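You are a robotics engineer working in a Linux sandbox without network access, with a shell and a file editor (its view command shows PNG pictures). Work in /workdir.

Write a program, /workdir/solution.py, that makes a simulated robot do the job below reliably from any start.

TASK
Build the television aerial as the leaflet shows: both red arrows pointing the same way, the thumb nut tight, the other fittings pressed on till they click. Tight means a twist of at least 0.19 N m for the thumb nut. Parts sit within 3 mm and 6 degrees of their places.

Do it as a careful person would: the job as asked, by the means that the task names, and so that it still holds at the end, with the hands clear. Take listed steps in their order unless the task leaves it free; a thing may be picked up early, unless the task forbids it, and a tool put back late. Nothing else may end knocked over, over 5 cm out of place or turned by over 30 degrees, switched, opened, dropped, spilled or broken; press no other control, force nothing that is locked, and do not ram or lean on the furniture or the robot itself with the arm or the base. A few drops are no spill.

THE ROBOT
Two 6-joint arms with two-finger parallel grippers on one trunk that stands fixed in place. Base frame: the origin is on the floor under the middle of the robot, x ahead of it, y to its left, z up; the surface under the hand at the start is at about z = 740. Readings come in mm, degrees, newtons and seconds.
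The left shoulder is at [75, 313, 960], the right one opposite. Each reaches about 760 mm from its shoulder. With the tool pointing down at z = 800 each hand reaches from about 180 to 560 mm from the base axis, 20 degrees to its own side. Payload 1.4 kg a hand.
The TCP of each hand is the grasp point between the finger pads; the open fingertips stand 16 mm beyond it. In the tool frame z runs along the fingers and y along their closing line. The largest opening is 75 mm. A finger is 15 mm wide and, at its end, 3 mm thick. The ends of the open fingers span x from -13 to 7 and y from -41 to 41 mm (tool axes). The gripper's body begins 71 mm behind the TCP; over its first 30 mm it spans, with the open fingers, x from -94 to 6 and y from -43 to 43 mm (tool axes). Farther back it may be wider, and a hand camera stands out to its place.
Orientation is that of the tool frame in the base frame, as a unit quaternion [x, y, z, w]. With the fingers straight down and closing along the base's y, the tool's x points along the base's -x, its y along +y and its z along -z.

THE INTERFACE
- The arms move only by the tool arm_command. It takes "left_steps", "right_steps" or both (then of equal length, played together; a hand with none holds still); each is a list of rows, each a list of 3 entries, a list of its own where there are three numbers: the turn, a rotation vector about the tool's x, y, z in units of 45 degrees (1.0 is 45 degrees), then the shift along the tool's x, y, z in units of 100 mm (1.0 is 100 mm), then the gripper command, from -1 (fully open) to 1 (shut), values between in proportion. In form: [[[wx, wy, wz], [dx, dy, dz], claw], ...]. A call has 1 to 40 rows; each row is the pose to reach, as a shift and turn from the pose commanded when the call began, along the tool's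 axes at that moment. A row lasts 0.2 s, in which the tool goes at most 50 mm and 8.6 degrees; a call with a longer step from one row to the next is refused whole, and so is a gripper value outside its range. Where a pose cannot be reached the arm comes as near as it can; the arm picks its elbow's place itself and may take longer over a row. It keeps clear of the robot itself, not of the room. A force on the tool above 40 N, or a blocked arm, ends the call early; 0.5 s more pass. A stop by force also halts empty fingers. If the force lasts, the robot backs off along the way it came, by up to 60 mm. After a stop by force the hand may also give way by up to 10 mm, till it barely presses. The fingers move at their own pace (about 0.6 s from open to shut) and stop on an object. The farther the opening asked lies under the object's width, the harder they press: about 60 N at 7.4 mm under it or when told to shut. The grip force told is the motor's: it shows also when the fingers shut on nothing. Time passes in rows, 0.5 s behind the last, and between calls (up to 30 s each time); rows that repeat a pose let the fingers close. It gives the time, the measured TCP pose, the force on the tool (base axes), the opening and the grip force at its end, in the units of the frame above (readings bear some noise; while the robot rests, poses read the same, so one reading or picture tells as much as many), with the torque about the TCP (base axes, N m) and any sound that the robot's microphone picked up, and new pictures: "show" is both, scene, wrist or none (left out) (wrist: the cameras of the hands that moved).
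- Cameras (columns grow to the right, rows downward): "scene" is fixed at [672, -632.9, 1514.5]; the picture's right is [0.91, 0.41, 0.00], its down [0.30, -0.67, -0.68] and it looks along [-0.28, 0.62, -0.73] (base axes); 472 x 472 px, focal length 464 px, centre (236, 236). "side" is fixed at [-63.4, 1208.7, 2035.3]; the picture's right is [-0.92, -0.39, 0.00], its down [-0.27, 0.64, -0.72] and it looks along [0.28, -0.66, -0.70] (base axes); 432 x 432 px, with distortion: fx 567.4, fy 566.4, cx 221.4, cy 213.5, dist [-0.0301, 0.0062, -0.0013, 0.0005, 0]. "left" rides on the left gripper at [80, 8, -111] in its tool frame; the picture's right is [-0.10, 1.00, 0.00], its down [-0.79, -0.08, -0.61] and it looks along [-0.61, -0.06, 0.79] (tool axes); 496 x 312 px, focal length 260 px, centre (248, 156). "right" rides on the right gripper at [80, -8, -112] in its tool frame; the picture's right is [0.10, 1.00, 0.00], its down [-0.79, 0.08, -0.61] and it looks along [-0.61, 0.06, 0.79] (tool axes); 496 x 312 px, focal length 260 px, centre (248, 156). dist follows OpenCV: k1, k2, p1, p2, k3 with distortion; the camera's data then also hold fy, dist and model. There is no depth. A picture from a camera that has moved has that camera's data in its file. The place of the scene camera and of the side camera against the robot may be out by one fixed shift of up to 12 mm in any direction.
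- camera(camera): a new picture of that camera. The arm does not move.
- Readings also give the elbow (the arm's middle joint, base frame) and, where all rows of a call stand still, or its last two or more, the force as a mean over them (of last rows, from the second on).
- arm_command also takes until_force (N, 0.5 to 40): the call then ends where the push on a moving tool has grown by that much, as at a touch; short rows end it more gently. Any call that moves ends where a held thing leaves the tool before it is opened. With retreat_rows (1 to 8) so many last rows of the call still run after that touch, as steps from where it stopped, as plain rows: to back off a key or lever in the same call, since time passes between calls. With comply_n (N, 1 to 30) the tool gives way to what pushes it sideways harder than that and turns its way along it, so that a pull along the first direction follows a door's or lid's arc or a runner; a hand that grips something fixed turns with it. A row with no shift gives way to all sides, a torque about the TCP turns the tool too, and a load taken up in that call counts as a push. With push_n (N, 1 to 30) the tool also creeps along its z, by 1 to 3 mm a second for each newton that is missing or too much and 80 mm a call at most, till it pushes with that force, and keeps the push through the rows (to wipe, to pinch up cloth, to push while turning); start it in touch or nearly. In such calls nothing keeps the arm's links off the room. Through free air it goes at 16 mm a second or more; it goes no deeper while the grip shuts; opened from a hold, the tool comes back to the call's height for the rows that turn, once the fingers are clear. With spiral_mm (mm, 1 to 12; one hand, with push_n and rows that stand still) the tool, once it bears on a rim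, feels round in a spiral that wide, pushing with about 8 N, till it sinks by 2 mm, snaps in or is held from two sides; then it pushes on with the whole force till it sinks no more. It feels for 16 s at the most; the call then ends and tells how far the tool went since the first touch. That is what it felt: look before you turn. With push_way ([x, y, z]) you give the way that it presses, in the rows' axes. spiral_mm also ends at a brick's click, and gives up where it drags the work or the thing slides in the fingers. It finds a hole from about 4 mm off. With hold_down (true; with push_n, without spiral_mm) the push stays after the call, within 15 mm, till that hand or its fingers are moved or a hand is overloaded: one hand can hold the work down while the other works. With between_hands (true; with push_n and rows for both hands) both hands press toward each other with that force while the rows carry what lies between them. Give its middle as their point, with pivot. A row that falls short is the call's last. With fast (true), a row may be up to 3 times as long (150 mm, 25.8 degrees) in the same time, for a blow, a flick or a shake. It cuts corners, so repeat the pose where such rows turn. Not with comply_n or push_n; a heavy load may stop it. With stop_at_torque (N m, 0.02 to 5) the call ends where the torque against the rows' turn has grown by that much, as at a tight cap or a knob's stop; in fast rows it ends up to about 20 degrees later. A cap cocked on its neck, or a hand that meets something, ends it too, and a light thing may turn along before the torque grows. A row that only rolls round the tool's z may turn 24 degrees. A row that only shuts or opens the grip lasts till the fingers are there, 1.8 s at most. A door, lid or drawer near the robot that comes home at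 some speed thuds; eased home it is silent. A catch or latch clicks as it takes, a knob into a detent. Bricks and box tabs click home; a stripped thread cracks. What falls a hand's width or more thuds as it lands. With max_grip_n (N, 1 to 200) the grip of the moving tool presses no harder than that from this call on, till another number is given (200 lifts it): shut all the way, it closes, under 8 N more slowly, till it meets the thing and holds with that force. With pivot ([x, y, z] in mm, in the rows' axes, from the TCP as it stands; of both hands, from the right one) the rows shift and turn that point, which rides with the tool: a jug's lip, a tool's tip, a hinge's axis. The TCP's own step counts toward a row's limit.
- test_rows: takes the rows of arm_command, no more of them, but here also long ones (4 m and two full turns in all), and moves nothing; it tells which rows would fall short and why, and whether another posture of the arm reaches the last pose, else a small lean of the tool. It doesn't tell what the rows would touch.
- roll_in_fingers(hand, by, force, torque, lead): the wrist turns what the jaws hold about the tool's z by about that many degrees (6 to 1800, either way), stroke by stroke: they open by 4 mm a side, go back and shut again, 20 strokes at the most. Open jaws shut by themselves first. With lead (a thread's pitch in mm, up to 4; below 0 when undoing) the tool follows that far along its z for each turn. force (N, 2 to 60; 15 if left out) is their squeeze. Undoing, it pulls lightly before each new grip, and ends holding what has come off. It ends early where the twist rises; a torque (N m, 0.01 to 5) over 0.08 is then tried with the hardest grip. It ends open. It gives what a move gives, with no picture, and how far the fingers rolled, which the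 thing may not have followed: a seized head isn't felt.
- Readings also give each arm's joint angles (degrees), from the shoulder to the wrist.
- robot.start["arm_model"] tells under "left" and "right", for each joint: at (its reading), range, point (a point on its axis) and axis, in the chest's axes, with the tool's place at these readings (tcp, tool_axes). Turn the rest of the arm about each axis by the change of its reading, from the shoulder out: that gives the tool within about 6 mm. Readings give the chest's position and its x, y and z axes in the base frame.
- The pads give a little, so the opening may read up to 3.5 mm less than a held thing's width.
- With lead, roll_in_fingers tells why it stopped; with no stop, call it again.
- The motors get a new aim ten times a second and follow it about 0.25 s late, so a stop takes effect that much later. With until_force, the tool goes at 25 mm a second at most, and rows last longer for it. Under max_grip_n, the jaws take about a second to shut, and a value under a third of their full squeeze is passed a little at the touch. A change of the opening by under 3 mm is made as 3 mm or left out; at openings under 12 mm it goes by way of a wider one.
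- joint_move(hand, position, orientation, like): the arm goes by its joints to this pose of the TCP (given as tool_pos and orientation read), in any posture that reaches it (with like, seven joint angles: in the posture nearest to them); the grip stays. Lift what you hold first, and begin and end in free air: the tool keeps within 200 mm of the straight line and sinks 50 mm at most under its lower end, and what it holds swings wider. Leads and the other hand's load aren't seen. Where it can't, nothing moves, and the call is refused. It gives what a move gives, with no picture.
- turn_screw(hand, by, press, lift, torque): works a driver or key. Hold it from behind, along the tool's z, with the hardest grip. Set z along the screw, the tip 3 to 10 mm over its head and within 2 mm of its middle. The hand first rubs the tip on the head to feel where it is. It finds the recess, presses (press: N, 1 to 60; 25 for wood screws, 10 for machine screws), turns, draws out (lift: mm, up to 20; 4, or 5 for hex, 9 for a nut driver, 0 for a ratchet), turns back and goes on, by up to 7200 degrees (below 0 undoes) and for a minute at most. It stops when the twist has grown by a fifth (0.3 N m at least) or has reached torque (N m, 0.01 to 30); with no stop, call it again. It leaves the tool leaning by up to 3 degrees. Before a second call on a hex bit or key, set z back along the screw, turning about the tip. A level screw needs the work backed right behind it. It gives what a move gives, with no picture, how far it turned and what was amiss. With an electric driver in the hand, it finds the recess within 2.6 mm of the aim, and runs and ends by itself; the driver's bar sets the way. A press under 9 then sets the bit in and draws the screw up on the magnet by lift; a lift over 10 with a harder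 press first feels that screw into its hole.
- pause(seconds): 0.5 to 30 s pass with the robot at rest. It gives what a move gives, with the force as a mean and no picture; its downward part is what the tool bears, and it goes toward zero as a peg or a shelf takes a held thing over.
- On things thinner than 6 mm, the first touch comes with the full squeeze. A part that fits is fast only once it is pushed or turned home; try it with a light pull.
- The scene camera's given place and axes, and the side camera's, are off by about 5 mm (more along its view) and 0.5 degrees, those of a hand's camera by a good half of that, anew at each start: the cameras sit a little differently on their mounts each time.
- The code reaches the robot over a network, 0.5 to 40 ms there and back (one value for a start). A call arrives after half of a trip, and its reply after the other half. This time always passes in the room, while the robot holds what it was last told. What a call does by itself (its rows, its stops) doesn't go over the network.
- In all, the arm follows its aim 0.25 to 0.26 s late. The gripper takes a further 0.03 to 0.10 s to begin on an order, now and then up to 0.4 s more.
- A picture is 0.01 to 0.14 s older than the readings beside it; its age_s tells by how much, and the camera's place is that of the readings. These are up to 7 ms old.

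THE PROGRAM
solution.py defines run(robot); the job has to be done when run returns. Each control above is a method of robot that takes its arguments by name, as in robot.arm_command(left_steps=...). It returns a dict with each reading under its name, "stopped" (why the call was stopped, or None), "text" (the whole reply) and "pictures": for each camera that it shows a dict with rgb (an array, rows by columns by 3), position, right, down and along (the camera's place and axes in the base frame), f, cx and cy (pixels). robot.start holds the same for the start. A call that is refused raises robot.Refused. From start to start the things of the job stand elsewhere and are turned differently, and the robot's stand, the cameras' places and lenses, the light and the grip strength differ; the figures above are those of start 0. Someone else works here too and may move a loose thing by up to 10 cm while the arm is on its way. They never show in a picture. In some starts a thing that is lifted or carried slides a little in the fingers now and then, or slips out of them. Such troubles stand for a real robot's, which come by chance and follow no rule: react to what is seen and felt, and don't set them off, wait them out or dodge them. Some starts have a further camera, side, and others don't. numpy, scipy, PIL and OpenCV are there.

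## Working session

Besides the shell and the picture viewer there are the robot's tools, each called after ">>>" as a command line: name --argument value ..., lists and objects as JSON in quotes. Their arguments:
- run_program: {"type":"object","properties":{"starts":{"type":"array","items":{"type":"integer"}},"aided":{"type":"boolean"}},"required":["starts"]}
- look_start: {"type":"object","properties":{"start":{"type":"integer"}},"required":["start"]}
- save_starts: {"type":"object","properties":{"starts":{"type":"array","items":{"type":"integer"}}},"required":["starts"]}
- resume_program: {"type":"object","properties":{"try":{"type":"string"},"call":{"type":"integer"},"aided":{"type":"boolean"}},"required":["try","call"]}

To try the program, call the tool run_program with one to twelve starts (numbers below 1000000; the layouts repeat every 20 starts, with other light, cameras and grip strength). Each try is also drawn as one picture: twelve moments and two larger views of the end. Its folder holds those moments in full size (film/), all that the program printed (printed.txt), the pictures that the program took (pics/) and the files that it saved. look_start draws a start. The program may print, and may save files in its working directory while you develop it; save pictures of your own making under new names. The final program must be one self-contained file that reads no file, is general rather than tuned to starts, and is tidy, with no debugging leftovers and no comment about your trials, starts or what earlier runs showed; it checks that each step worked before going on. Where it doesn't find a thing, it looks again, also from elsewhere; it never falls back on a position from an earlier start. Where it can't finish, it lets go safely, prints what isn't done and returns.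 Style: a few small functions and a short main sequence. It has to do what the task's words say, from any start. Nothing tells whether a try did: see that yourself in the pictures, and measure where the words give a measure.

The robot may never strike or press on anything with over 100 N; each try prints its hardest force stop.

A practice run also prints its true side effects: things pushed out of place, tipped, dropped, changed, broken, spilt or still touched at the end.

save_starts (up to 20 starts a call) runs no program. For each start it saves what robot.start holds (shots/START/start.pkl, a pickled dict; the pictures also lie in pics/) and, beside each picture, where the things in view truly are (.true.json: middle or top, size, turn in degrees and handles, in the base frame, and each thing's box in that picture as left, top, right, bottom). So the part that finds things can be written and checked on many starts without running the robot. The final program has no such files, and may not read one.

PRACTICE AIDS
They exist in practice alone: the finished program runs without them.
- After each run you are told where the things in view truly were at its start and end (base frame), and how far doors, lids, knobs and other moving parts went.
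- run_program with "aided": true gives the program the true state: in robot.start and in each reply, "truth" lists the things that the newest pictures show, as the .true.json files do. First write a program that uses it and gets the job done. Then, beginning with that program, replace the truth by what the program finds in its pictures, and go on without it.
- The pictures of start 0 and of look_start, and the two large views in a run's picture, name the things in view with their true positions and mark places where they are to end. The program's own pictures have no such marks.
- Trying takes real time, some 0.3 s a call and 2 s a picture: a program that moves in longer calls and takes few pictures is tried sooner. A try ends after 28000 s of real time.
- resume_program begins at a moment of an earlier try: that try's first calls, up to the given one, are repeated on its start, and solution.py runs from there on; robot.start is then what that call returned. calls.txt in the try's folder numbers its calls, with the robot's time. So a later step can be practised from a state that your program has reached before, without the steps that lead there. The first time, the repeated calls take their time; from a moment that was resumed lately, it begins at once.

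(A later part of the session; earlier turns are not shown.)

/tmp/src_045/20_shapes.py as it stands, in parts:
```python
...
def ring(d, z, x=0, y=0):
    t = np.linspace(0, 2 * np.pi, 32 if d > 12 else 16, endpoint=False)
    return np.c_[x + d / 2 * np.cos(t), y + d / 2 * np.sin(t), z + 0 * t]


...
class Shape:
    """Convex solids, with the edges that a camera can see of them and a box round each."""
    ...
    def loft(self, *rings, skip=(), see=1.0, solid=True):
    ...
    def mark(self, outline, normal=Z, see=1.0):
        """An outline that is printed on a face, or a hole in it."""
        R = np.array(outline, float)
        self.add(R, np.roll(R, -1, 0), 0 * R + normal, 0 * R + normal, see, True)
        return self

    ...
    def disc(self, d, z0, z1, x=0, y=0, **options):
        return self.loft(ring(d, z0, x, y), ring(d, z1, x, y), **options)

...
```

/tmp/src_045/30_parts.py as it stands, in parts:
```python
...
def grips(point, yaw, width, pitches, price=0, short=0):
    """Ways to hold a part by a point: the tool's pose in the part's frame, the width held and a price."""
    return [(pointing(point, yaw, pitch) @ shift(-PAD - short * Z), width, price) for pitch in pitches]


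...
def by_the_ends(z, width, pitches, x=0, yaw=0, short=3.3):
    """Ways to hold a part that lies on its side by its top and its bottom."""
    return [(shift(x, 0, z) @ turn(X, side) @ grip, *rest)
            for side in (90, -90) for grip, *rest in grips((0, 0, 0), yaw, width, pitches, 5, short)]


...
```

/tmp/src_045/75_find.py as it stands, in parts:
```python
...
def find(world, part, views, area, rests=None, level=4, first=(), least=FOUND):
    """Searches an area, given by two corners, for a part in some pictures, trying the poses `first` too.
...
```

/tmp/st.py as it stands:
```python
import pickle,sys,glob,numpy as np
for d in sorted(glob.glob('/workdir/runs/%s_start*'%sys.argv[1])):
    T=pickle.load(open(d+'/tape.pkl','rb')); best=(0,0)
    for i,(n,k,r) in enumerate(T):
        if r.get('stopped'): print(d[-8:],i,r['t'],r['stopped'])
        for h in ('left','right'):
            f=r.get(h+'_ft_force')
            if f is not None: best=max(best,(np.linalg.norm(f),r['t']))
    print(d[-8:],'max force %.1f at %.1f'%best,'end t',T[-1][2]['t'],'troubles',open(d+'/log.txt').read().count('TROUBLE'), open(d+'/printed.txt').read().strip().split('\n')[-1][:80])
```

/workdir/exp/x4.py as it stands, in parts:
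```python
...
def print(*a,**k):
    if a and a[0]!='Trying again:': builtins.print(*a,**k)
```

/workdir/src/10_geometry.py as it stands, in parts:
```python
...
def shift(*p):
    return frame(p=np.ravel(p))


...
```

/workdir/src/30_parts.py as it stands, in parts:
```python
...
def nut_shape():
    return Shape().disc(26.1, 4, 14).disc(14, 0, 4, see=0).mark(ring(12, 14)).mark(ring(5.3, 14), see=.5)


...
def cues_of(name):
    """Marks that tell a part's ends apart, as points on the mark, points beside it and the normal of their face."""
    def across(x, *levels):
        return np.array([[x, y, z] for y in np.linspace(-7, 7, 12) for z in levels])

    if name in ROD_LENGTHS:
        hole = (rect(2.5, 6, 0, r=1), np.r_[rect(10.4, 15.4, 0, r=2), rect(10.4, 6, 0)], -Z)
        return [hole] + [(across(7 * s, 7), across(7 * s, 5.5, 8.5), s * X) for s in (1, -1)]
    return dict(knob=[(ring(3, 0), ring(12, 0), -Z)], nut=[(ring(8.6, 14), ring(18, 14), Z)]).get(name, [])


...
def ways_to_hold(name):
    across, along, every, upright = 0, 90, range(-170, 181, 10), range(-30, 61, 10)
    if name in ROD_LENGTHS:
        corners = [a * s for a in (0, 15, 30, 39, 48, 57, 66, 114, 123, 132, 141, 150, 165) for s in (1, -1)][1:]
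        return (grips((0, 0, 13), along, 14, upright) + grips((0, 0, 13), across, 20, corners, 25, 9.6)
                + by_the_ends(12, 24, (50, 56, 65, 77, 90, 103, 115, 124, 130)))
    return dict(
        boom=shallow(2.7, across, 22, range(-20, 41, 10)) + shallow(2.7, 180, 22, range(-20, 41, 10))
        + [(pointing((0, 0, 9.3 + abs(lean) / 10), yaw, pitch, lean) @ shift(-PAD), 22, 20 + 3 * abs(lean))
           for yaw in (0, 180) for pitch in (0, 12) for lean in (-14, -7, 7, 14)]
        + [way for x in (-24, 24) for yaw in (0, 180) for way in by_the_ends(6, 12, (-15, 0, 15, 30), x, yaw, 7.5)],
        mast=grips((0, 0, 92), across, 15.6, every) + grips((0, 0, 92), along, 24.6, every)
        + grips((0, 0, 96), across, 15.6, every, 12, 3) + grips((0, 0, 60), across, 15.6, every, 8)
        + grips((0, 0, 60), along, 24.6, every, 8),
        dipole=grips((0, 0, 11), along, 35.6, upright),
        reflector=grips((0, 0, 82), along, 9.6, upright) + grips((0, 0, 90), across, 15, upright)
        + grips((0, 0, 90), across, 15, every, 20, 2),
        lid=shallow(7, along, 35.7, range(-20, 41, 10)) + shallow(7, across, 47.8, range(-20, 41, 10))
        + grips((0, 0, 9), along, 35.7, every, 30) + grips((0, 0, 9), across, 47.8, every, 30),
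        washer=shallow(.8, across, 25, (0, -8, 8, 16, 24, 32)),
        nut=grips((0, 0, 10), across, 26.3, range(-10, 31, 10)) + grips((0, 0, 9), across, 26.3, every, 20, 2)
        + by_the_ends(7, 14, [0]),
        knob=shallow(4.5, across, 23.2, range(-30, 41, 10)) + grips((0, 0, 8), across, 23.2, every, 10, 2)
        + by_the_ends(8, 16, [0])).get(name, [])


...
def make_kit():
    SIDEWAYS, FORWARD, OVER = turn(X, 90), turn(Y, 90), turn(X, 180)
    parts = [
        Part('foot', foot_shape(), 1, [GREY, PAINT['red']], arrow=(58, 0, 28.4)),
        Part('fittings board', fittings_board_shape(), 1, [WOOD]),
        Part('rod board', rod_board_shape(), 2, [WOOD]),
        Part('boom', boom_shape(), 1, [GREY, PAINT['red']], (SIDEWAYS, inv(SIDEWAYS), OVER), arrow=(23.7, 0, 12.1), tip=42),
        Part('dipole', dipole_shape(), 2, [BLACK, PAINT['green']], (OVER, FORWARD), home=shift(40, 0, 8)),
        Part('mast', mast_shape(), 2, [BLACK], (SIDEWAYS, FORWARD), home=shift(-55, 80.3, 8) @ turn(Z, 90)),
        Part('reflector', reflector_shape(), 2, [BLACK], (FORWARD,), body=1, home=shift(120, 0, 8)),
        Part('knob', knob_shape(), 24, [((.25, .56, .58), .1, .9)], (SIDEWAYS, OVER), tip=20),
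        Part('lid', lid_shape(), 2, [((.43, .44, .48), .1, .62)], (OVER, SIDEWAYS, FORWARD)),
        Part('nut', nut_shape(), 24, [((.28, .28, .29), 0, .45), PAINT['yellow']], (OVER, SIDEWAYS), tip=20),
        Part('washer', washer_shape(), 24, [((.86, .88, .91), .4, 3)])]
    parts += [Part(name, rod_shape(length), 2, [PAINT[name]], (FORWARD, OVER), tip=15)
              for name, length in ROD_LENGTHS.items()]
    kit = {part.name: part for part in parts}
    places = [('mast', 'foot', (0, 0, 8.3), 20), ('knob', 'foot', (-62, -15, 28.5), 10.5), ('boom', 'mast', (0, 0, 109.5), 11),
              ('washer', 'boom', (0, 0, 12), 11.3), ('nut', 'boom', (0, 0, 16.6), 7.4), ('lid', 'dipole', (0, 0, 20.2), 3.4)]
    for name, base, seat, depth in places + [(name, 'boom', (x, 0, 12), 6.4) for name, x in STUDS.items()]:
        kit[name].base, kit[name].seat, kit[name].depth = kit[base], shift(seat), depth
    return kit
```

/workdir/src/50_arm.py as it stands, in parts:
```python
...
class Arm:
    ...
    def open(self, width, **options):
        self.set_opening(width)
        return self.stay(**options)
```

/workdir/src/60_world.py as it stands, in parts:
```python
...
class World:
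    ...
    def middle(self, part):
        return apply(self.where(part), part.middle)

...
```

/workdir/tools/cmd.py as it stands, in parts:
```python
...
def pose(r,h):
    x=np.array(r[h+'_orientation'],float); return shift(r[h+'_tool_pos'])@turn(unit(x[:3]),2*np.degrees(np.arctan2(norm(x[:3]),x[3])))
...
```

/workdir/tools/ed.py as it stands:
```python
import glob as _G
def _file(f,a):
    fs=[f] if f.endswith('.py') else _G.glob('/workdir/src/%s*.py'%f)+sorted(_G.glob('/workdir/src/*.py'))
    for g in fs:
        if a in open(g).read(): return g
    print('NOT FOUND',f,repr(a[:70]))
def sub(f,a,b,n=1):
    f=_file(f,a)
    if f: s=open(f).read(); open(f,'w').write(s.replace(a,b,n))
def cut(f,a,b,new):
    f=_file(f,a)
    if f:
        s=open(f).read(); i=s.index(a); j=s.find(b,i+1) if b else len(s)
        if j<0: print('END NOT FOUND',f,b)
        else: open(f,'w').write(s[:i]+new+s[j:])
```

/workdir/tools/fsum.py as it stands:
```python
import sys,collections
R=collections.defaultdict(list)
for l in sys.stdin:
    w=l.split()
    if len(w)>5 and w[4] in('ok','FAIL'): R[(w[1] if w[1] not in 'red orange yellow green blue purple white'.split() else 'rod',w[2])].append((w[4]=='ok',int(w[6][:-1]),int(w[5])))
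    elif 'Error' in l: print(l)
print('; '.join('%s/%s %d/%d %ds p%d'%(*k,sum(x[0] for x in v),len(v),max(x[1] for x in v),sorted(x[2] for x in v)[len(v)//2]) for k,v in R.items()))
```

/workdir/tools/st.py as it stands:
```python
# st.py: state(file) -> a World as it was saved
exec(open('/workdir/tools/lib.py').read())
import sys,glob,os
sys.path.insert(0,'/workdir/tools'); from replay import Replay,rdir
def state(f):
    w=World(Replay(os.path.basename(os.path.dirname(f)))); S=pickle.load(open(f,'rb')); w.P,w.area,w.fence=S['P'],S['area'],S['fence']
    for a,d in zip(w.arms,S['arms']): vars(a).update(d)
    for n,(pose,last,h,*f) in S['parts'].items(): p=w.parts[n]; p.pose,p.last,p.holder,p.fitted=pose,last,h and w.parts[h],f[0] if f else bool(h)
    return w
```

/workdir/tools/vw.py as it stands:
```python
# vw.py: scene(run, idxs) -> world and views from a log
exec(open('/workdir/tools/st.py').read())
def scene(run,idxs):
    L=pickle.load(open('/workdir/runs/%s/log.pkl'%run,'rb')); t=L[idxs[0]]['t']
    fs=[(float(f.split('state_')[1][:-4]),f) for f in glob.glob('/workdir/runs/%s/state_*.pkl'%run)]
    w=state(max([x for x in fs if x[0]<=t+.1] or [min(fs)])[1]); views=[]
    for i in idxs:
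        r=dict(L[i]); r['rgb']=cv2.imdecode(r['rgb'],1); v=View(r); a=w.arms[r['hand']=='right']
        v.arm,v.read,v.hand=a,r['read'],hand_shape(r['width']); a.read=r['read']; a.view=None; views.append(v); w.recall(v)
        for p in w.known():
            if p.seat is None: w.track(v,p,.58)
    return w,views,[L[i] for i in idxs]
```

```bash
cd /workdir && python - <<'E'
exec(open('/workdir/tools/ed.py').read())
sub('30',"""    return Shape().disc(26.1, 4, 14).disc(14, 0, 4, see=0).mark(ring(12, 14)).mark(ring(5.3, 14), see=.5)
""","""    S = Shape().loft(ring(14, 2.8), ring(27.3, 5), ring(26.1, 14), skip=(0,)).disc(13.3, 0, 2.8, skip=(1,))
    return S.mark(ring(6.3, 0), -Z).mark(ring(12.2, 14)).mark(ring(5.7, 14), see=.5)
""")
sub('30',"""    return dict(knob=[(ring(3, 0), ring(12, 0), -Z)], nut=[(ring(8.6, 14), ring(18, 14), Z)]).get(name, [])
""","""    return [(ring(3, 0), ring(12, 0), -Z)] if name == 'knob' else []
""")
E
cat > /tmp/nu5.py <<'E'
exec(open('/workdir/tools/vw.py').read())
for run,idxs in (('047_start55',[(95,),(98,),(98,99),(111,),(111,112),(76,)]),('047_start53',[(80,),(80,81),(93,),(93,94),(97,),(97,98),(111,),(126,),(126,127)]),('046_start45',[(47,)])):
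    for idx in idxs:
        w,V,L=scene(run,idx); p=w.parts['nut']; P=(L[-1].get('after') or L[-1]['poses']).get('nut')
        if P is None: print(run,idx,'none'); continue
        p.holder=None; p.pose=P; p.last=None; pl=w.middle(p)
        f=find(w,p,V,(pl[:2]-25,pl[:2]+25),first=[P],least=.48)
        print(run,idx,f and '%.2f q%.2f lead %.2f'%(f.pose[2,2],f.quality,f.lead),f and f.pose[:3,3].round())
E
python /tmp/nu5.py; cat tools/fall.py | head -40; cat par
```

```text
047_start55 (95,) -1.00 q0.77 lead 1.59 [ 494. -303.  762.]
047_start55 (98,) -1.00 q0.77 lead 1.91 [ 494. -303.  762.]
047_start55 (98, 99) -1.00 q0.75 lead 2.29 [ 494. -303.  762.]
047_start55 (111,) -1.00 q0.88 lead 278.35 [390. 123. 754.]
047_start55 (111, 112) -1.00 q0.83 lead 1.31 [391. 122. 754.]
047_start55 (76,) 1.00 q0.81 lead 3.39 [ 400. -329.  750.]
047_start53 (80,) -1.00 q0.64 lead 1.48 [ 284. -429.  754.]
047_start53 (80, 81) -1.00 q0.72 lead 1.62 [ 283. -431.  754.]
047_start53 (93,) -1.00 q0.80 lead 1.44 [ 516. -233.  754.]
047_start53 (93, 94) -1.00 q0.78 lead 1.27 [ 515. -232.  754.]
047_start53 (97,) -1.00 q0.77 lead 1.68 [ 516. -233.  754.]
047_start53 (97, 98) -1.00 q0.78 lead 1.68 [ 515. -232.  754.]
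047_start53 (111,) -1.00 q0.70 lead 1.27 [ 332. -289.  754.]
047_start53 (126,) -1.00 q0.69 lead 1.33 [ 333. -288.  754.]
047_start53 (126, 127) -1.00 q0.76 lead 1.52 [ 332. -288.  754.]
046_start45 (47,) 1.00 q0.84 lead 2.98 [ 263. -341.  749.]
# fall.py starts... : planner on random fallen poses
exec(open('/workdir/tools/p.py').read().split("if __name__")[0])
import os
ONLY=os.environ.get('ONLY','').split(); N=int(os.environ.get('N',2))
def world_at(s):
    global out
    out=[]; w,th=truth_world(s); K=w.parts; f='/tmp/foot_%d.pkl'%(s%20)
    for n in ['mast','foot','knob','boom','washer','nut','dipole','reflector','lid',*ROD_LENGTHS]:
        p=K[n]
        if n=='foot':
            if os.path.exists(f): p.pose=pickle.load(open(f,'rb'))
            else: bring_foot(w,p); pickle.dump(p.pose,open(f,'wb'))
            continue
        if p.pose is not None: yield w,p
        p.pose,p.holder,p.fitted=p.seat,p.base,True
def fallen(w,p,rest,rng):
    a,b=p.pose[:3,3],(w.where(p.base)@p.seat)[:3,3]; boxes=w.obstacles(w.arms[0],[p])
    for _ in range(200):
        xy=(a+(b-a)*rng.random()+rng.normal(0,25,3))*[1,1,0]; xy[2]=w.ground(xy)
        M=shift(xy)@turn(Z,rng.uniform(0,360))@rest
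        if separation(apply(shift(1.5*Z)@M,p.shape.boxes),boxes)>0: return M
if __name__=='__main__':
  for s in map(int,sys.argv[1:]):
    for w,p in world_at(s):
        if ONLY and p.name not in ONLY: continue
        home=p.pose
        for k,rest_ in enumerate(p.rests):
            for i in range(N):
                p.pose=home; M=fallen(w,p,rest_,np.random.default_rng([s,p.state,k,i]))
                if M is None: continue
                p.pose=M; t0=time.time(); leg,price=plan(w,p)
                print(s,p.name,k,i,'FAIL' if leg is None else 'ok',round(min(price,9999)),'%.0fs'%(time.time()-t0),M[:3,3].round(),round(yaw_of(M@inv(rest_))),flush=True)
        p.pose=home
#!/bin/bash
# par script args... : splits args over two processes
export OMP_NUM_THREADS=1 OPENBLAS_NUM_THREADS=1
s=$1; shift; a=(); b=(); k=0; for x in "$@"; do if ((k++%2)); then b+=($x); else a+=($x); fi; done
python $s ${a[@]} > /tmp/o1 2>&1 & python $s ${b[@]} > /tmp/o2 2>&1; wait; cat /tmp/o1 /tmp/o2
```

```bash
cd /workdir && python tools/why.py 047_start52:104:dipole; N=2 ONLY="dipole nut" ./par tools/fall.py 20 21 22 23 24 25 26 27 | python tools/fsum.py
```

```text
047_start52:104:dipole None None 1s
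5 of 10 (2, 386, 2, 2, 5)
nut/0 15/16 6s p113; nut/1 13/16 23s p279; nut/2 13/16 7s p208; dipole/0 16/16 3s p180; dipole/1 0/16 1s p9999; dipole/2 0/16 1s p9999
```

```bash
cd /workdir && python - <<'E'
exec(open('/workdir/tools/ed.py').read())
sub('30',"""        dipole=grips((0, 0, 11), along, 35.6, upright),
""","""        dipole=grips((0, 0, 11), along, 35.6, upright) + grips((0, 0, 4), across, 48, range(130, 231, 10), 30)
        + by_the_ends(11.8, 23.6, (65, 77, 90, 103, 115), short=12),
""")
sub('30',"(OVER, FORWARD), home=shift(40, 0, 8))","(OVER, FORWARD), tip=42, home=shift(40, 0, 8))")
E
python tools/why.py 047_start52:104:dipole; N=2 ONLY="dipole" ./par tools/fall.py 20 21 22 23 24 25 26 27 >/tmp/f.txt; python tools/fsum.py </tmp/f.txt; grep -c . /tmp/f.txt; grep FAIL /tmp/f.txt | head -20
```

```text
047_start52:104:dipole 165 ('right', 23.6, array([ -2.,  25., 122.,  33.,  -0.,  89.]), array([ 349., -260.,  760.]), np.float64(0.74)) 1s
dipole/0 16/16 5s p180; dipole/1 16/16 1s p270; dipole/2 16/16 3s p159
48
```

```bash
cd /workdir && cat exp/x3.py; cat exp/common.py; sed -n 1,200p exp/r1.py | cut -c1-220 | tail -40; ls runs | tail -12; ls runs/047_start52 | head -40; grep -n "DROP\|FAILED" runs/047_start5[2350]/*.txt runs/047_start62/*.txt runs/047_start49/*.txt| cut -c1-200 | head -120
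```

```text
LAST='lid'
TIP=np.array([1,0,15.8])
def after(w):
    part=w.parts['lid']; arm=w.arms[1]
    R=frame(arm.tool[:3,:3])
    tip=TIP+X*5.75*np.clip(-R[2,0]*10,-1,1)
    def at(h): return shift(apply(w.where(part),(0,0,13+h)))@R@shift(-tip)
    arm.open(0)
    arm.line(at(10),6,show=True); see(w,arm,*part.lineage()[::-1])
    arm.line(at(4),3); say('over',arm.force,tru('lid'))
    arm.line(at(-2.5),1.5,free=False); say('down',arm.force,gap(at(0),arm.tool)*D,tru('lid'))
    arm.clicked=False
    for f in (5,8,11,14,17,20,24,28):
        arm.bear(-f*Z,tip); say('bear',f,arm.force,gap(at(0),arm.tool)*D,arm.clicked)
        if arm.clicked: break
    arm.relax(); arm.line(at(25),6,free=False,show=True); see(w,arm,*part.lineage()[::-1]); say('end',err(w,part),tru('lid'))

import pickle
NAMES={'aerial foot':'foot','aerial boom':'boom','aerial mast':'mast','dipole lid':'lid','gain knob':'knob','loop dipole':'dipole','reflector grid':'reflector','thick washer':'washer','thumb nut':'nut'}
def truths(reply):
    out={}
    for t in reply.get('truth') or []:
        n=NAMES.get(t['name'])
        if 'director' in t['name']: n={v:k for k,v in ROD_LENGTHS.items()}[int(round(t['size'][1]))]
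        if n: out[n]=t
    return out
def truth_pose(n,t):
    M=shift(*t['centre'][:2],t['foot_top_z'][0])@turn(Z,t['yaw'])
    if n=='boom': M=M@shift(-3,0,0)
    return M
LOG=[]
def keep(view,tag,**k):
    a=view.arm
    LOG.append(dict(rgb=view.rgb,f=view.f,cx=view.centre[0]+.5,cy=view.centre[1]+.5,hand=a.hand,read=a.read.copy(),q=a.q.copy(),mount=a.mount.copy(),camera=view.camera.copy(),width=a.width,tag=tag,truth=truths(a.reply),t=a.reply['t'],**k))
def dump(): pickle.dump(LOG,open('log.pkl','wb'))
np.set_printoptions(precision=2,suppress=True,linewidth=170)
def aided_start(robot,views=6):
    w=World(robot); th=truths(robot.start)
    for a in w.arms:
        v=w.picture(a); print('mount',w.find_mount(v))
    for n,t in th.items(): w.put(w.parts[n],truth_pose(n,t),spread(.4,.4,.2,.05,.05,.4) if n=='foot' else spread(1.5,1.5,.3,.3,.3,1))
    foot=w.parts['foot']
    for a in w.arms:
        travel(w,a,rest(a.hand))
    for a in w.arms:
        dirs=[]
        for k in range(views):
            v=look_at(w,a,foot.pose[:3,3]+[0,0,30],260 if k<2 else 200,dirs,room=35 if k<2 else 20)
            if k<3: w.find_mount(v)
            q=w.track(v,foot); keep(v,'foot',quality=q)
        print(a.hand,q,a.errors[1],a.origin)
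        travel(w,a,rest(a.hand))
    return w,th
CALLS=[]
_call=Arm.call
def _logged(self,rows,show=None,**o):
    r=_call(self,rows,show,**o); h=self.hand
    CALLS.append(dict(hand=h,cmd=inverse(h,self.command),read=self.read.copy(),F=np.array(r[h+'_ft_force']),T=np.array(r[h+'_torque']),t=r['t'],n=len(rows),o=o,stopped=r['stopped'],way=self.way.copy(),width=self.width,joints=r.get(h+'_joint angles'),text=[l for l in r['text'].split('\n') if not l.startswith(('t:','left_','right_','chest','truth'))]))
    return r
Arm.call=_logged
def dump(): pickle.dump(LOG,open('log.pkl','wb')); pickle.dump(CALLS,open('calls.pkl','wb'))
import glob
def save(w,tag='',**more):
    t=max(a.reply['t'] for a in w.arms)
    ref=lambda v:('@arm',v.hand) if isinstance(v,Arm) else ('@part',v.name) if isinstance(v,Part) else v
    S=dict(P=w.P,more=more,tag=tag,arms=[{k:ref(v) for k,v in vars(a).items() if k not in('robot','reply')} for a in w.arms],
           parts={n:{k:ref(v) for k,v in vars(p).items() if k not in('shape','ways','turns','middle')} for n,p in w.parts.items()},
           world={k:v for k,v in vars(w).items() if k not in('robot','arms','parts','P','views')})
    pickle.dump(S,open('state_%.1f.pkl'%t,'wb')); print('SAVED',tag,'%.1f'%t)
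def restore(robot):
    fs=sorted(glob.glob('/workdir/runs/*/state_%.1f.pkl'%robot.start['t']))
    if not fs: return None
    S=pickle.load(open(fs[-1],'rb')); w=World(robot); w.P=S['P']; print('RESTORED',fs[-1],S['tag'])
    A={a.hand:a for a in w.arms}
    un=lambda v:(A if v[0]=='@arm' else w.parts)[v[1]] if isinstance(v,tuple) and len(v)==2 and isinstance(v[0],str) and v[0][:1]=='@' else v
    for a,d in zip(w.arms,S['arms']): vars(a).update({k:un(v) for k,v in d.items()})
    for n,d in S['parts'].items(): vars(w.parts[n]).update({k:un(v) for k,v in d.items()})
    vars(w).update(S['world']); w.more=S['more']
    return w
def run(robot):
    try:
        w,tag=restore(robot); K=w.parts
        steps=[('survey',lambda:survey(w))]+[(n,lambda n=n:persist(w,K[n],move)) for n in ORDER]; steps.insert(2,('foot',lambda:persist(w,K['foot'],bring_foot)))
        names=[s[0] for s in steps]
        for n,f in steps[names.index(tag)+1 if tag else 0:names.index(LAST)+1]: f(); save(w,n)
        if 'after' in globals(): after(w)
        stand_clear(w)
    except Exception as e: globals()['T0']+=100; say(''.join(l for l in traceback.format_exc().splitlines(True) if '^^' not in l)); print(repr(e))
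    finally: dump()
LAST='white'
046_start45
046_start46
046_start47
046_start48
046_start54
047_start49
047_start50
047_start52
047_start53
047_start55
047_start57
047_start62
calls.txt
film
film.png
log.pkl
log.txt
pics
printed.txt
solution.py
state_1196.8.pkl
state_121.8.pkl
state_1440.0.pkl
state_164.0.pkl
state_1685.9.pkl
state_1838.4.pkl
state_2003.9.pkl
state_2155.1.pkl
state_232.5.pkl
state_2367.7.pkl
state_2518.0.pkl
state_31.8.pkl
state_358.2.pkl
state_424.7.pkl
state_738.0.pkl
state_975.8.pkl
tape.pkl
runs/047_start50/log.txt:9:  80.0 DROP mast T(278 -250 929 y-90 t0 z862)
runs/047_start50/log.txt:44: 259.3 DROP knob T(218 -322 874 y-82 t1 z865)
runs/047_start50/log.txt:77: 368.6 DROP boom T(213 18 857 y-82 t3 z845)
runs/047_start50/log.txt:103: 447.9 DROP washer T(302 -310 865 y26 t0 z862)
runs/047_start50/log.txt:126: 519.0 DROP nut T(220 -262 873 y35 t1 z865)
runs/047_start50/log.txt:222: 814.0 DROP dipole T(369 -325 874 y1 t1 z861)
runs/047_start50/log.txt:256: 990.2 FAILED dipole the dipole could not be put in place T(344 -327 766 y18 t90 z748)
runs/047_start50/log.txt:264:1015.1 DROP reflector T(449 -327 906 y0 t1 z857)
runs/047_start50/log.txt:296:1162.1 DROP red T(279 331 875 y-2 t1 z862)
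runs/047_start50/log.txt:344:1411.7 DROP orange T(407 327 870 y-3 t0 z857)
runs/047_start50/log.txt:382:1558.6 DROP yellow T(239 332 874 y-3 t0 z862)
runs/047_start50/log.txt:519:5126.2 FAILED yellow the yellow could not be put in place T(154 330 747 y-166 t90 z740)
runs/047_start50/log.txt:534:5196.3 DROP green T(255 91 865 y-60 t1 z853)
runs/047_start50/log.txt:564:7099.6 FAILED blue the blue could not be put in place T(-129 247 12 y179 t0 z0)
runs/047_start50/log.txt:593:7289.0 DROP purple T(403 -265 876 y-150 t1 z863)
runs/047_start50/log.txt:633:7474.2 DROP white T(408 -368 873 y92 t1 z860)
runs/047_start50/printed.txt:1:FAILED dipole the dipole could not be put in place
runs/047_start50/printed.txt:2:FAILED yellow the yellow could not be put in place
runs/047_start50/printed.txt:3:FAILED blue the blue could not be put in place
runs/047_start52/log.txt:32: 184.0 DROP knob T(325 -372 873 y152 t0 z865)
runs/047_start52/log.txt:56: 257.7 DROP boom T(268 53 854 y-90 t1 z843)
runs/047_start52/log.txt:83: 377.2 DROP washer T(288 -285 868 y89 t1 z865)
runs/047_start52/log.txt:106: 441.7 DROP nut T(346 -249 868 y-1 t0 z861)
runs/047_start52/log.txt:204: 754.1 DROP dipole T(401 -270 872 y-2 t0 z860)
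runs/047_start52/log.txt:239: 964.0 FAILED dipole the dipole could not be put in place T(374 -270 766 y23 t90 z748)
runs/047_start52/log.txt:247: 995.1 DROP reflector T(482 -281 906 y-1 t1 z857)
runs/047_start52/log.txt:291:1218.5 DROP red T(319 386 877 y-3 t1 z864)
runs/047_start52/log.txt:340:1473.3 DROP orange T(441 379 872 y-3 t1 z860)
runs/047_start52/log.txt:385:1707.4 DROP yellow T(280 388 874 y-3 t1 z862)
runs/047_start52/log.txt:422:1873.8 DROP green T(397 380 869 y-3 t0 z857)
runs/047_start52/log.txt:461:2028.8 DROP blue T(241 385 875 y-3 t0 z863)
runs/047_start52/log.txt:514:2245.0 DROP purple T(375 408 874 y-121 t0 z862)
runs/047_start52/log.txt:567:2465.1 DROP white T(373 406 871 y-122 t0 z858)
runs/047_start52/printed.txt:1:FAILED dipole the dipole could not be put in place
runs/047_start53/log.txt:30: 179.0 DROP knob T(305 -380 869 y133 t0 z861)
runs/047_start53/log.txt:68: 333.7 DROP boom T(361 -174 858 y-31 t2 z845)
runs/047_start53/log.txt:93: 412.5 DROP washer T(376 -396 865 y71 t1 z862)
runs/047_start53/log.txt:116: 479.5 DROP nut T(330 -436 869 y92 t0 z862)
runs/047_start53/log.txt:426:1808.6 FAILED nut the nut could not be put in place T(448 -14 898 y-152 t177 z890)
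runs/047_start53/log.txt:435:1851.1 DROP dipole T(484 -477 867 y17 t2 z852)
runs/047_start53/log.txt:862:3731.1 FAILED dipole the dipole could not be put in place T(398 -135 865 y67 t1 z853)
runs/047_start53/log.txt:871:3776.8 DROP reflector T(547 -415 904 y1 t2 z853)
runs/047_start53/log.txt:1359:5991.3 FAILED reflector the reflector could not be put in place T(371 -185 912 y-115 t4 z858)
runs/047_start53/log.txt:1369:6041.3 DROP red T(388 247 873 y0 t1 z861)
runs/047_start53/log.txt:1672:7508.0 FAILED red the red could not be put in place T(417 -97 873 y69 t1 z861)
runs/047_start53/log.txt:1716:7718.9 DROP yellow T(349 249 874 y0 t0 z862)
runs/047_start53/log.txt:1893:9143.4 DROP green T(475 248 870 y0 t1 z858)
runs/047_start53/log.txt:1970:    try: n=='lid' and 'nolid' in DROPPED or f()
runs/047_start53/printed.txt:1:FAILED nut the nut could not be put in place
runs/047_start53/printed.txt:2:FAILED dipole the dipole could not be put in place
runs/047_start53/printed.txt:3:FAILED reflector the reflector could not be put in place
runs/047_start53/printed.txt:4:FAILED red the red could not be put in place
runs/047_start55/log.txt:51: 283.6 DROP knob T(485 -403 870 y6 t1 z862)
runs/047_start55/log.txt:82: 381.0 DROP boom T(490 -390 861 y-90 t2 z849)
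runs/047_start55/log.txt:109: 455.8 DROP washer T(465 -286 859 y35 t1 z856)
runs/047_start55/log.txt:379:1650.8 FAILED nut the nut could not be put in place T(472 -15 900 y119 t179 z893)
runs/047_start55/log.txt:388:1690.8 DROP dipole T(554 -317 866 y0 t1 z854)
runs/047_start55/log.txt:794:3501.9 FAILED dipole the dipole could not be put in place T(519 -173 887 y25 t1 z874)
runs/047_start55/log.txt:803:3542.9 DROP reflector T(627 -323 901 y0 t2 z852)
runs/047_start55/log.txt:1206:5406.7 FAILED reflector the reflector could not be put in place T(457 -216 907 y-148 t3 z855)
runs/047_start55/log.txt:1223:5495.1 DROP red T(373 140 859 y180 t2 z844)
runs/047_start55/log.txt:1361:6227.5 FAILED red the red could not be put in place T(533 -158 881 y-158 t6 z860)
runs/047_start55/log.txt:1383:6342.5 DROP orange T(393 187 854 y-121 t2 z841)
runs/047_start55/log.txt:1522:7293.0 FAILED orange the orange could not be put in place T(615 -177 775 y67 t90 z768)
runs/047_start55/log.txt:1537:7363.8 DROP yellow T(379 162 853 y-120 t3 z841)
runs/047_start55/log.txt:1574:7555.4 FAILED yellow the yellow could not be put in place T(653 -116 944 y-164 t20 z928)
runs/047_start55/log.txt:1597:7678.1 DROP green T(388 161 856 y61 t2 z843)
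runs/047_start55/log.txt:1630:7817.5 FAILED green the green could not be put in place T(683 -106 955 y16 t19 z939)
runs/047_start55/log.txt:1654:7940.6 DROP blue T(402 211 851 y-120 t2 z839)
runs/047_start55/log.txt:1688:8085.9 FAILED blue the blue could not be put in place T(718 -92 968 y-168 t27 z952)
runs/047_start55/log.txt:1704:8164.7 DROP purple T(386 156 856 y60 t1 z844)
runs/047_start55/log.txt:1749:8397.6 FAILED purple the purple could not be put in place T(737 -79 998 y9 t26 z983)
runs/047_start55/log.txt:1776:8628.0 FAILED white the white could not be put in place T(591 324 755 y12 t90 z748)
runs/047_start55/printed.txt:1:FAILED nut the nut could not be put in place
runs/047_start55/printed.txt:2:FAILED dipole the dipole could not be put in place
runs/047_start55/printed.txt:3:FAILED reflector the reflector could not be put in place
runs/047_start55/printed.txt:4:FAILED red the red could not be put in place
runs/047_start55/printed.txt:5:FAILED orange the orange could not be put in place
runs/047_start55/printed.txt:6:FAILED yellow the yellow could not be put in place
runs/047_start55/printed.txt:7:FAILED green the green could not be put in place
runs/047_start55/printed.txt:8:FAILED blue the blue could not be put in place
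runs/047_start55/printed.txt:9:FAILED purple the purple could not be put in place
runs/047_start55/printed.txt:10:FAILED white the white could not be put in place
runs/047_start62/log.txt:45: 248.5 DROP knob T(417 -344 859 y-151 t1 z851)
runs/047_start62/log.txt:72: 341.4 DROP boom T(320 118 858 y-91 t0 z848)
runs/047_start62/log.txt:104: 457.9 DROP washer T(333 -273 864 y164 t0 z862)
runs/047_start62/log.txt:128: 544.6 DROP nut T(425 -179 866 y-32 t1 z859)
runs/047_start62/log.txt:233: 914.6 DROP dipole T(473 -222 867 y-1 t1 z854)
runs/047_start62/log.txt:268:1121.2 FAILED dipole the dipole could not be put in place T(446 -221 766 y17 t90 z748)
runs/047_start62/log.txt:276:1148.2 DROP reflector T(553 -222 906 y-1 t2 z855)
runs/047_start62/log.txt:327:1448.2 DROP red T(402 426 875 y2 t0 z862)
runs/047_start62/log.txt:388:1787.0 DROP orange T(523 430 867 y2 t2 z854)
runs/047_start62/log.txt:412:1867.6 DROP yellow T(360 424 872 y1 t1 z860)
runs/047_start62/log.txt:450:2061.2 DROP green T(337 275 866 y-120 t0 z854)
runs/047_start62/log.txt:477:2148.4 DROP blue T(317 423 874 y2 t1 z862)
runs/047_start62/log.txt:510:2283.2 DROP purple T(440 426 869 y2 t0 z857)
runs/047_start62/log.txt:567:2547.5 DROP white T(383 370 874 y90 t0 z862)
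runs/047_start62/printed.txt:1:FAILED dipole the dipole could not be put in place
runs/047_start49/log.txt:30: 184.5 DROP knob T(198 -447 864 y7 t0 z856)
runs/047_start49/log.txt:57: 281.2 DROP boom T(217 28 859 y-95 t0 z849)
runs/047_start49/log.txt:87: 424.6 DROP washer T(313 -284 865 y102 t0 z863)
runs/047_start49/log.txt:110: 488.6 DROP nut T(253 -306 869 y128 t0 z862)
runs/047_start49/log.txt:193: 767.1 DROP dipole T(383 -322 871 y1 t1 z859)
runs/047_start49/log.txt:217: 843.5 DROP reflector T(458 -321 905 y1 t2 z855)
runs/047_start49/log.txt:253: 987.9 DROP lid T(306 -385 869 y107 t0 z862)
runs/047_start49/log.txt:277:1067.5 DROP red T(297 341 875 y-3 t0 z863)
runs/047_start49/log.txt:339:1431.8 DROP orange T(344 -358 874 y-90 t1 z861)
runs/047_start49/log.txt:363:1524.3 DROP yellow T(251 343 874 y-5 t1 z862)
runs/047_start49/log.txt:417:1844.8 DROP green T(377 337 874 y-3 t1 z861)
runs/047_start49/log.txt:461:2087.1 DROP blue T(379 218 867 y90 t1 z854)
runs/047_start49/log.txt:492:2210.2 DROP purple T(392 371 873 y90 t0 z861)
runs/047_start49/log.txt:536:4416.1 FAILED purple the purple could not be put in place T(461 114 877 y-127 t90 z870)
runs/047_start49/log.txt:544:4454.7 DROP white T(461 333 870 y-4 t1 z857)
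runs/047_start49/printed.txt:1:FAILED purple the purple could not be put in place
```

```bash
cd /workdir && ls runs/047_start53/state* runs/047_start55/state* runs/047_start62/state* | tr '\n' ' '; echo; head -3 runs/047_start52/calls.txt | cut -c1-150; for x in 52:738.0 ; do grep -n " ${x#*:}" runs/047_start${x%:*}/calls.txt | cut -c1-120; done; cat tools/rt.py | head -20; sed -n 484,545p runs/047_start49/log.txt | cut -c1-190
```

```text
runs/047_start53/state_102.6.pkl runs/047_start53/state_158.6.pkl runs/047_start53/state_1834.5.pkl runs/047_start53/state_270.4.pkl runs/047_start53/state_30.4.pkl runs/047_start53/state_3760.7.pkl runs/047_start53/state_393.7.pkl runs/047_start53/state_457.0.pkl runs/047_start53/state_6018.8.pkl runs/047_start53/state_7536.0.pkl runs/047_start53/state_7696.8.pkl runs/047_start53/state_9125.0.pkl runs/047_start55/state_1672.6.pkl runs/047_start55/state_213.5.pkl runs/047_start55/state_262.8.pkl runs/047_start55/state_30.4.pkl runs/047_start55/state_328.4.pkl runs/047_start55/state_3527.1.pkl runs/047_start55/state_435.6.pkl runs/047_start55/state_503.9.pkl runs/047_start55/state_5429.8.pkl runs/047_start55/state_6239.1.pkl runs/047_start55/state_7309.3.pkl runs/047_start55/state_7580.3.pkl runs/047_start55/state_7843.7.pkl runs/047_start55/state_8114.8.pkl runs/047_start55/state_8424.9.pkl runs/047_start55/state_8641.6.pkl runs/047_start62/state_1131.5.pkl runs/047_start62/state_127.1.pkl runs/047_start62/state_1407.8.pkl runs/047_start62/state_1748.9.pkl runs/047_start62/state_1833.2.pkl runs/047_start62/state_1927.9.pkl runs/047_start62/state_2130.8.pkl runs/047_start62/state_225.9.pkl runs/047_start62/state_2261.5.pkl runs/047_start62/state_2481.7.pkl runs/047_start62/state_2600.5.pkl runs/047_start62/state_29.6.pkl runs/047_start62/state_319.6.pkl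 runs/047_start62/state_436.3.pkl runs/047_start62/state_499.9.pkl runs/047_start62/state_892.9.pkl 
1 0.6 s camera
2 4.0 s arm_command
3 6.4 s arm_command
357:357 738.0 s arm_command
# rt.py: held(run, idx, part) -> world with the part in the hand that took the picture
exec(open('/workdir/tools/why.py').read().split("if __name__")[0])
def held(run,i,n):
    L=pickle.load(open('/workdir/runs/%s/log.pkl'%run,'rb')); w=at(run,i); r=L[i]; a=w.arms[r['hand']=='right']
    for b in w.arms: b.read=rest(b.hand)
    a.read=r['read']; a.width=r['width']; p=w.parts[n]
    cam=r.get('cam2',r['camera']); a.origin=a.origin+(cam@inv(r['mount']))[:3,3]-a.tool[:3,3]
    w.put(p,r['mount']@inv(cam)@p.pose,np.eye(6),a); a.load=p; p.leg=Leg(a,inv(p.pose),a.width+.3,None,None,None,None); return w,a,p
2177.7   load #313 purp0.56 [ 0.25 -0.06 -0.4  -0.02 -3.38  0.09] 18.9
2185.4   load #314 purp0.62 [ 0.18 -0.15 -0.67 -0.13 -3.06 -0.23] 18.9
2196.3 examine True purple(390 371 760 y-90 t0) T(393 371 760 y91 t0 z748) #315 q0.60 lead1.33 odds0.7 n1
2196.3 plan purple left final 14 [30, 30] [ 12.  33. 114.  23.   2.  12.] [-27.  40.  70.  59.   2.  10.] cpu0.1
2200.8   see #316 purp0.69
2202.2   see #317 purp0.56
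2205.9   hold 13.1 [ 0.5 -0.5 -0.4] [-0.    0.88 -0.29  0.1   0.    0.  ]
2208.4   load #318 purp0.66 [ 0.07  0.38 -0.62 -2.4  -0.04  0.14] 13.1
2210.2 DROP purple T(392 371 873 y90 t0 z861)
2211.2    ! left None ['heard: thud'] False [-0.4  0.3 -0.5] 18.2
2213.4 TROUBLE the purple has slipped purple(393 370 875 y-90 t2) T(393 372 760 y90 t0 z748)
2221.2 examine True purple(390 371 760 y90 t0) T(393 372 760 y90 t0 z748) #320 q0.75 lead2.12 odds1.1 n1
2221.2 plan purple left final 20 [36, 36] [ 19.  34. 110.  35.   0. -71.] [-32.  38.  72.  69.   0.  95.] cpu0.1
2226.3   see #321 purp0.63
2227.7   see #322 purp0.60
2231.4   hold 19.1 [1.2 0.1 2.3] [-0.23 -0.   -0.16 -0.   -0.15 -0.  ]
2233.9   load #323 purp0.57 [-0.62  0.35 -1.    0.93  0.78 -0.35] 19.1
2243.4   load #324 foot0.62 boom0.66 purp0.49 [-0.53  0.39 -1.27  1.09  1.22  0.  ] 19.1 (array([-0.2, -1. , -1.8]),)
2245.3   load #325 foot0.60 boom0.74 purp0.49 [-0.29  0.33 -1.46  0.88  0.37 -0.07] 19.1 (array([-1.3, -1. , -2.1]),)
2246.7   load #326 foot0.66 boom0.68 purp0.47 [-0.16  0.35 -1.39  0.84 -0.24 -0.05] 19.1 (array([-1.5, -2. , -2.4]),)
2248.2   above [-0.55 -0.01  1.02  0.11  0.15  0.48] [-0.    0.05  0.12 -0.06  0.14  0.47]
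2262.5   pressed False [-0.47  0.49  3.94  0.77  0.28 -1.15]
2262.5   rim [-0.47  0.49  3.94  0.77  0.28 -1.15] [-1.4  0.1 -0.3] T(449 103 889 y-128 t2 z876)
2275.9   wiped [ 0.27  1.91  3.49  1.    0.17 -0.02] [-1.5  2.1  1.2]
2287.5   pressed False [ 0.99  0.42  3.71  0.32  0.54 -0.28]
2287.5   rim [ 0.99  0.42  3.71  0.32  0.54 -0.28] [-1.7  1.5  0.4] T(448 102 889 y-127 t1 z876)
2290.2   load #327 foot0.67 boom0.72 purp0.50 [-0.18  0.31 -1.51  0.8  -0.28 -0.05] 18.9 (array([-1.3, -1.4, -2.1]),)
2294.7   above [-0.05  0.84  0.95  0.13 -0.19 -0.13] [-0.09 -0.03  0.3  -0.16 -0.2  -0.22]
2303.2   wiped [-1.48  1.12  3.1   0.67  0.55  0.14] [-1.2  0.8  0.6]
2314.8   pressed False [-0.35  0.55  3.23 -0.59  0.33  0.37]
2314.8   rim [-0.35  0.55  3.23 -0.59  0.33  0.37] [-1.1  1.3 -0.5] T(449 103 889 y-127 t1 z877)
2325.2   wiped [-0.96  1.13  3.2   0.67  0.54  0.3 ] [ 0.3 -1.1  2.3]
2336.8   pressed False [-1.15  0.73  3.94  1.64  0.67  0.42]
2336.8   rim [-1.15  0.73  3.94  1.64  0.67  0.42] [ 3.1 -2.7  1.4] T(448 103 889 y-127 t2 z875)
2339.5   load #328 foot0.66 boom0.71 purp0.50 [-0.11  0.27 -1.54  0.76 -0.38 -0.04] 18.9 (array([-1.5, -1.8, -2.3]),)
2341.2   above [ 0.15 -0.09  0.05  0.11 -0.08 -0.01] [-0.02  0.16 -0.24  0.18 -0.09 -0.03]
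2351.7   wiped [-1.81  2.85  2.66  0.73  0.61 -0.14] [ 1.2 -1.3  1.9]
2363.3   pressed False [-2.6   2.16  3.33  0.23  1.13 -0.81]
2363.3   entered [-2.6   2.16  3.33  0.23  1.13 -0.81] [-1.6  1.5 -0.3]
2373.1   confirm False #331 boom0.64 purp0.34 [-0.  0.  2.  0.  0.  0.]
2373.1 TROUBLE the purple isn't where it was purple(446 99 884 y53 t1) T(461 114 877 y-127 t90 z870)
2592.6 TROUBLE the purple was not found purple:none T(461 114 877 y-127 t90 z870)
2664.6 examine False purple:none T(461 114 877 y-127 t90 z870) #371 None
2827.0 TROUBLE the purple was not found purple:none T(461 114 877 y-127 t90 z870)
3056.5 TROUBLE the purple was not found purple:none T(461 114 877 y-127 t90 z870)
3279.2 TROUBLE the purple was not found purple:none T(461 114 877 y-127 t90 z870)
3302.6 examine False purple:none T(461 114 877 y-127 t90 z870) #454 None
3513.7 TROUBLE the purple was not found purple:none T(461 114 877 y-127 t90 z870)
3735.2 TROUBLE the purple was not found purple:none T(461 114 877 y-127 t90 z870)
3870.0 examine False purple:none T(461 114 877 y-127 t90 z870) #527 None
3969.2 TROUBLE the purple was not found purple:none T(461 114 877 y-127 t90 z870)
4195.2 TROUBLE the purple was not found purple:none T(461 114 877 y-127 t90 z870)
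4416.1 FAILED purple the purple could not be put in place T(461 114 877 y-127 t90 z870)
4427.0 SAVED purple call 1429
4442.1 examine True white(462 331 760 y176 t0) T(464 332 760 y-3 t0 z748) #601 q0.60 lead3.13 odds2.0 n3
4442.1 plan white left final 14 [30, 30] [  2.  43.  95.  40. -20. -83.] [-22.  34.  82.  46.   5.  15.] cpu0.1
4445.4   see #602 whit0.55
4446.8   see #603 whit0.50
4450.5   hold 13.1 [1.3 0.3 2. ] [ 0.    0.13 -0.15  0.05 -0.   -0.  ]
4452.9   load #604 whit0.61 [ 0.47  0.65 -0.14  2.57 -1.21 -0.09] 13.1
4454.7 DROP white T(461 333 870 y-4 t1 z857)
4455.6    ! left None ['heard: thud'] False [-0.7 -0.3 -0.4] 18.2
```

```bash
cd /workdir && sed 's/names.index(LAST)+1\]/names.index(tag)+2]/' exp/x4.py > exp/x5.py && ./mk dbg r1 x5 && grep -n " 457.0 s" runs/047_start53/calls.txt; grep -n " 892.9 s" runs/047_start62/calls.txt; grep -n " 503.9 s" runs/047_start55/calls.txt
```

```text
196:196 457.0 s arm_command
416:416 892.9 s arm_command
228:228 503.9 s arm_command
```

>>> resume_program --try "047_start52" --call 357 --aided true

```text
start 52: the program ran to its end; ended at 1212 s after 199 calls; force stops 0; side effects: none; picture: runs/048_start52/film.png
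truly, at the start (base frame, mm): aerial foot middle [452.0, 12.0, 759.0], turned 57.0 degrees; aerial boom middle [263.0, 53.0, 749.0], turned -90.0 degrees; thick washer middle [286.0, -279.0, 750.0], turned 88.0 degrees; aerial mast middle [314.0, -192.0, 815.0], turned -91.0 degrees; gain knob middle [325.0, -374.0, 756.0], turned 153.0 degrees; thumb nut middle [343.0, -248.0, 755.0], turned -1.0 degrees; reflector grid middle [487.0, -276.0, 797.0], turned -1.0 degrees; loop dipole middle [407.0, -274.0, 760.0], turned -1.0 degrees; dipole lid middle [350.0, -311.0, 754.0], turned 85.0 degrees; director rod middle [319.0, 384.0, 760.0], turned -3.0 degrees; director rod middle [445.0, 377.0, 760.0], turned -3.0 degrees; director rod middle [277.0, 386.0, 760.0], turned -3.0 degrees; director rod middle [403.0, 379.0, 760.0], turned -3.0 degrees; director rod middle [235.0, 388.0, 760.0], turned -3.0 degrees; director rod middle [361.0, 382.0, 760.0], turned -3.0 degrees; director rod middle [506.0, 390.0, 755.0], turned 3.0 degrees
truly, at the end (base frame, mm): aerial foot middle [399.0, 9.0, 759.0], turned 67.0 degrees; aerial boom middle [400.0, 13.0, 868.0], turned 67.0 degrees; thick washer middle [399.0, 9.0, 873.0], turned 82.0 degrees; aerial mast middle [399.0, 9.0, 815.0], turned 68.0 degrees; gain knob middle [389.0, -54.0, 776.0], turned -171.0 degrees; thumb nut middle [399.0, 9.0, 882.0], turned 57.0 degrees; reflector grid middle [487.0, -276.0, 797.0], turned -1.0 degrees; loop dipole middle [322.0, 213.0, 752.0], turned -120.0 degrees; dipole lid middle [346.0, -311.0, 754.0], turned 88.0 degrees; director rod middle [319.0, 384.0, 760.0], turned -3.0 degrees; director rod middle [445.0, 377.0, 760.0], turned -3.0 degrees; director rod middle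 [277.0, 386.0, 760.0], turned -3.0 degrees; director rod middle [403.0, 379.0, 760.0], turned -3.0 degrees; director rod middle [235.0, 388.0, 760.0], turned -3.0 degrees; director rod middle [361.0, 382.0, 760.0], turned -3.0 degrees; director rod middle [506.0, 390.0, 755.0], turned 3.0 degrees
restored /workdir/runs/047_start52/state_738.0.pkl 0.22
FAILED dipole the dipole could not be put in place
rss 125 MB cpu 74 s wall 492 s
```

>>> resume_program --try "047_start53" --call 196 --aided true

```text
start 53: the program ran to its end; ended at 801 s after 202 calls; force stops 0; side effects: none; picture: runs/049_start53/film.png
truly, at the start (base frame, mm): aerial foot middle [510.0, -7.0, 759.0], turned 57.0 degrees; aerial boom middle [303.0, -61.0, 749.0], turned -88.0 degrees; thick washer middle [378.0, -395.0, 750.0], turned 71.0 degrees; aerial mast middle [394.0, -345.0, 815.0], turned -89.0 degrees; gain knob middle [306.0, -379.0, 756.0], turned 133.0 degrees; thumb nut middle [336.0, -436.0, 755.0], turned 91.0 degrees; reflector grid middle [571.0, -422.0, 797.0], turned 1.0 degrees; loop dipole middle [490.0, -478.0, 760.0], turned 17.0 degrees; dipole lid middle [407.0, -465.0, 754.0], turned 1.0 degrees; director rod middle [393.0, 249.0, 760.0], turned 0.0 degrees; director rod middle [519.0, 249.0, 760.0], turned 0.0 degrees; director rod middle [351.0, 249.0, 760.0], turned 0.0 degrees; director rod middle [477.0, 249.0, 760.0], turned 0.0 degrees; director rod middle [309.0, 249.0, 760.0], turned 0.0 degrees; director rod middle [435.0, 249.0, 760.0], turned 0.0 degrees; director rod middle [589.0, 236.0, 752.0], turned 0.0 degrees
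truly, at the end (base frame, mm): aerial foot middle [449.0, -17.0, 759.0], turned 69.0 degrees; aerial boom middle [450.0, -15.0, 868.0], turned 68.0 degrees; thick washer middle [449.0, -17.0, 873.0], turned 33.0 degrees; aerial mast middle [449.0, -17.0, 815.0], turned 68.0 degrees; gain knob middle [440.0, -81.0, 776.0], turned -22.0 degrees; thumb nut middle [449.0, -17.0, 882.0], turned -30.0 degrees; reflector grid middle [571.0, -422.0, 797.0], turned 1.0 degrees; loop dipole middle [490.0, -478.0, 760.0], turned 17.0 degrees; dipole lid middle [407.0, -465.0, 754.0], turned 1.0 degrees; director rod middle [393.0, 249.0, 760.0], turned 0.0 degrees; director rod middle [519.0, 249.0, 760.0], turned 0.0 degrees; director rod middle [351.0, 249.0, 760.0], turned 0.0 degrees; director rod middle [477.0, 249.0, 760.0], turned 0.0 degrees; director rod middle [309.0, 249.0, 760.0], turned 0.0 degrees; director rod middle [435.0, 249.0, 760.0], turned 0.0 degrees; director rod middle [589.0, 236.0, 752.0], turned 0.0 degrees
restored /workdir/runs/047_start53/state_457.0.pkl 0.28
rss 102 MB cpu 13 s wall 287 s
```

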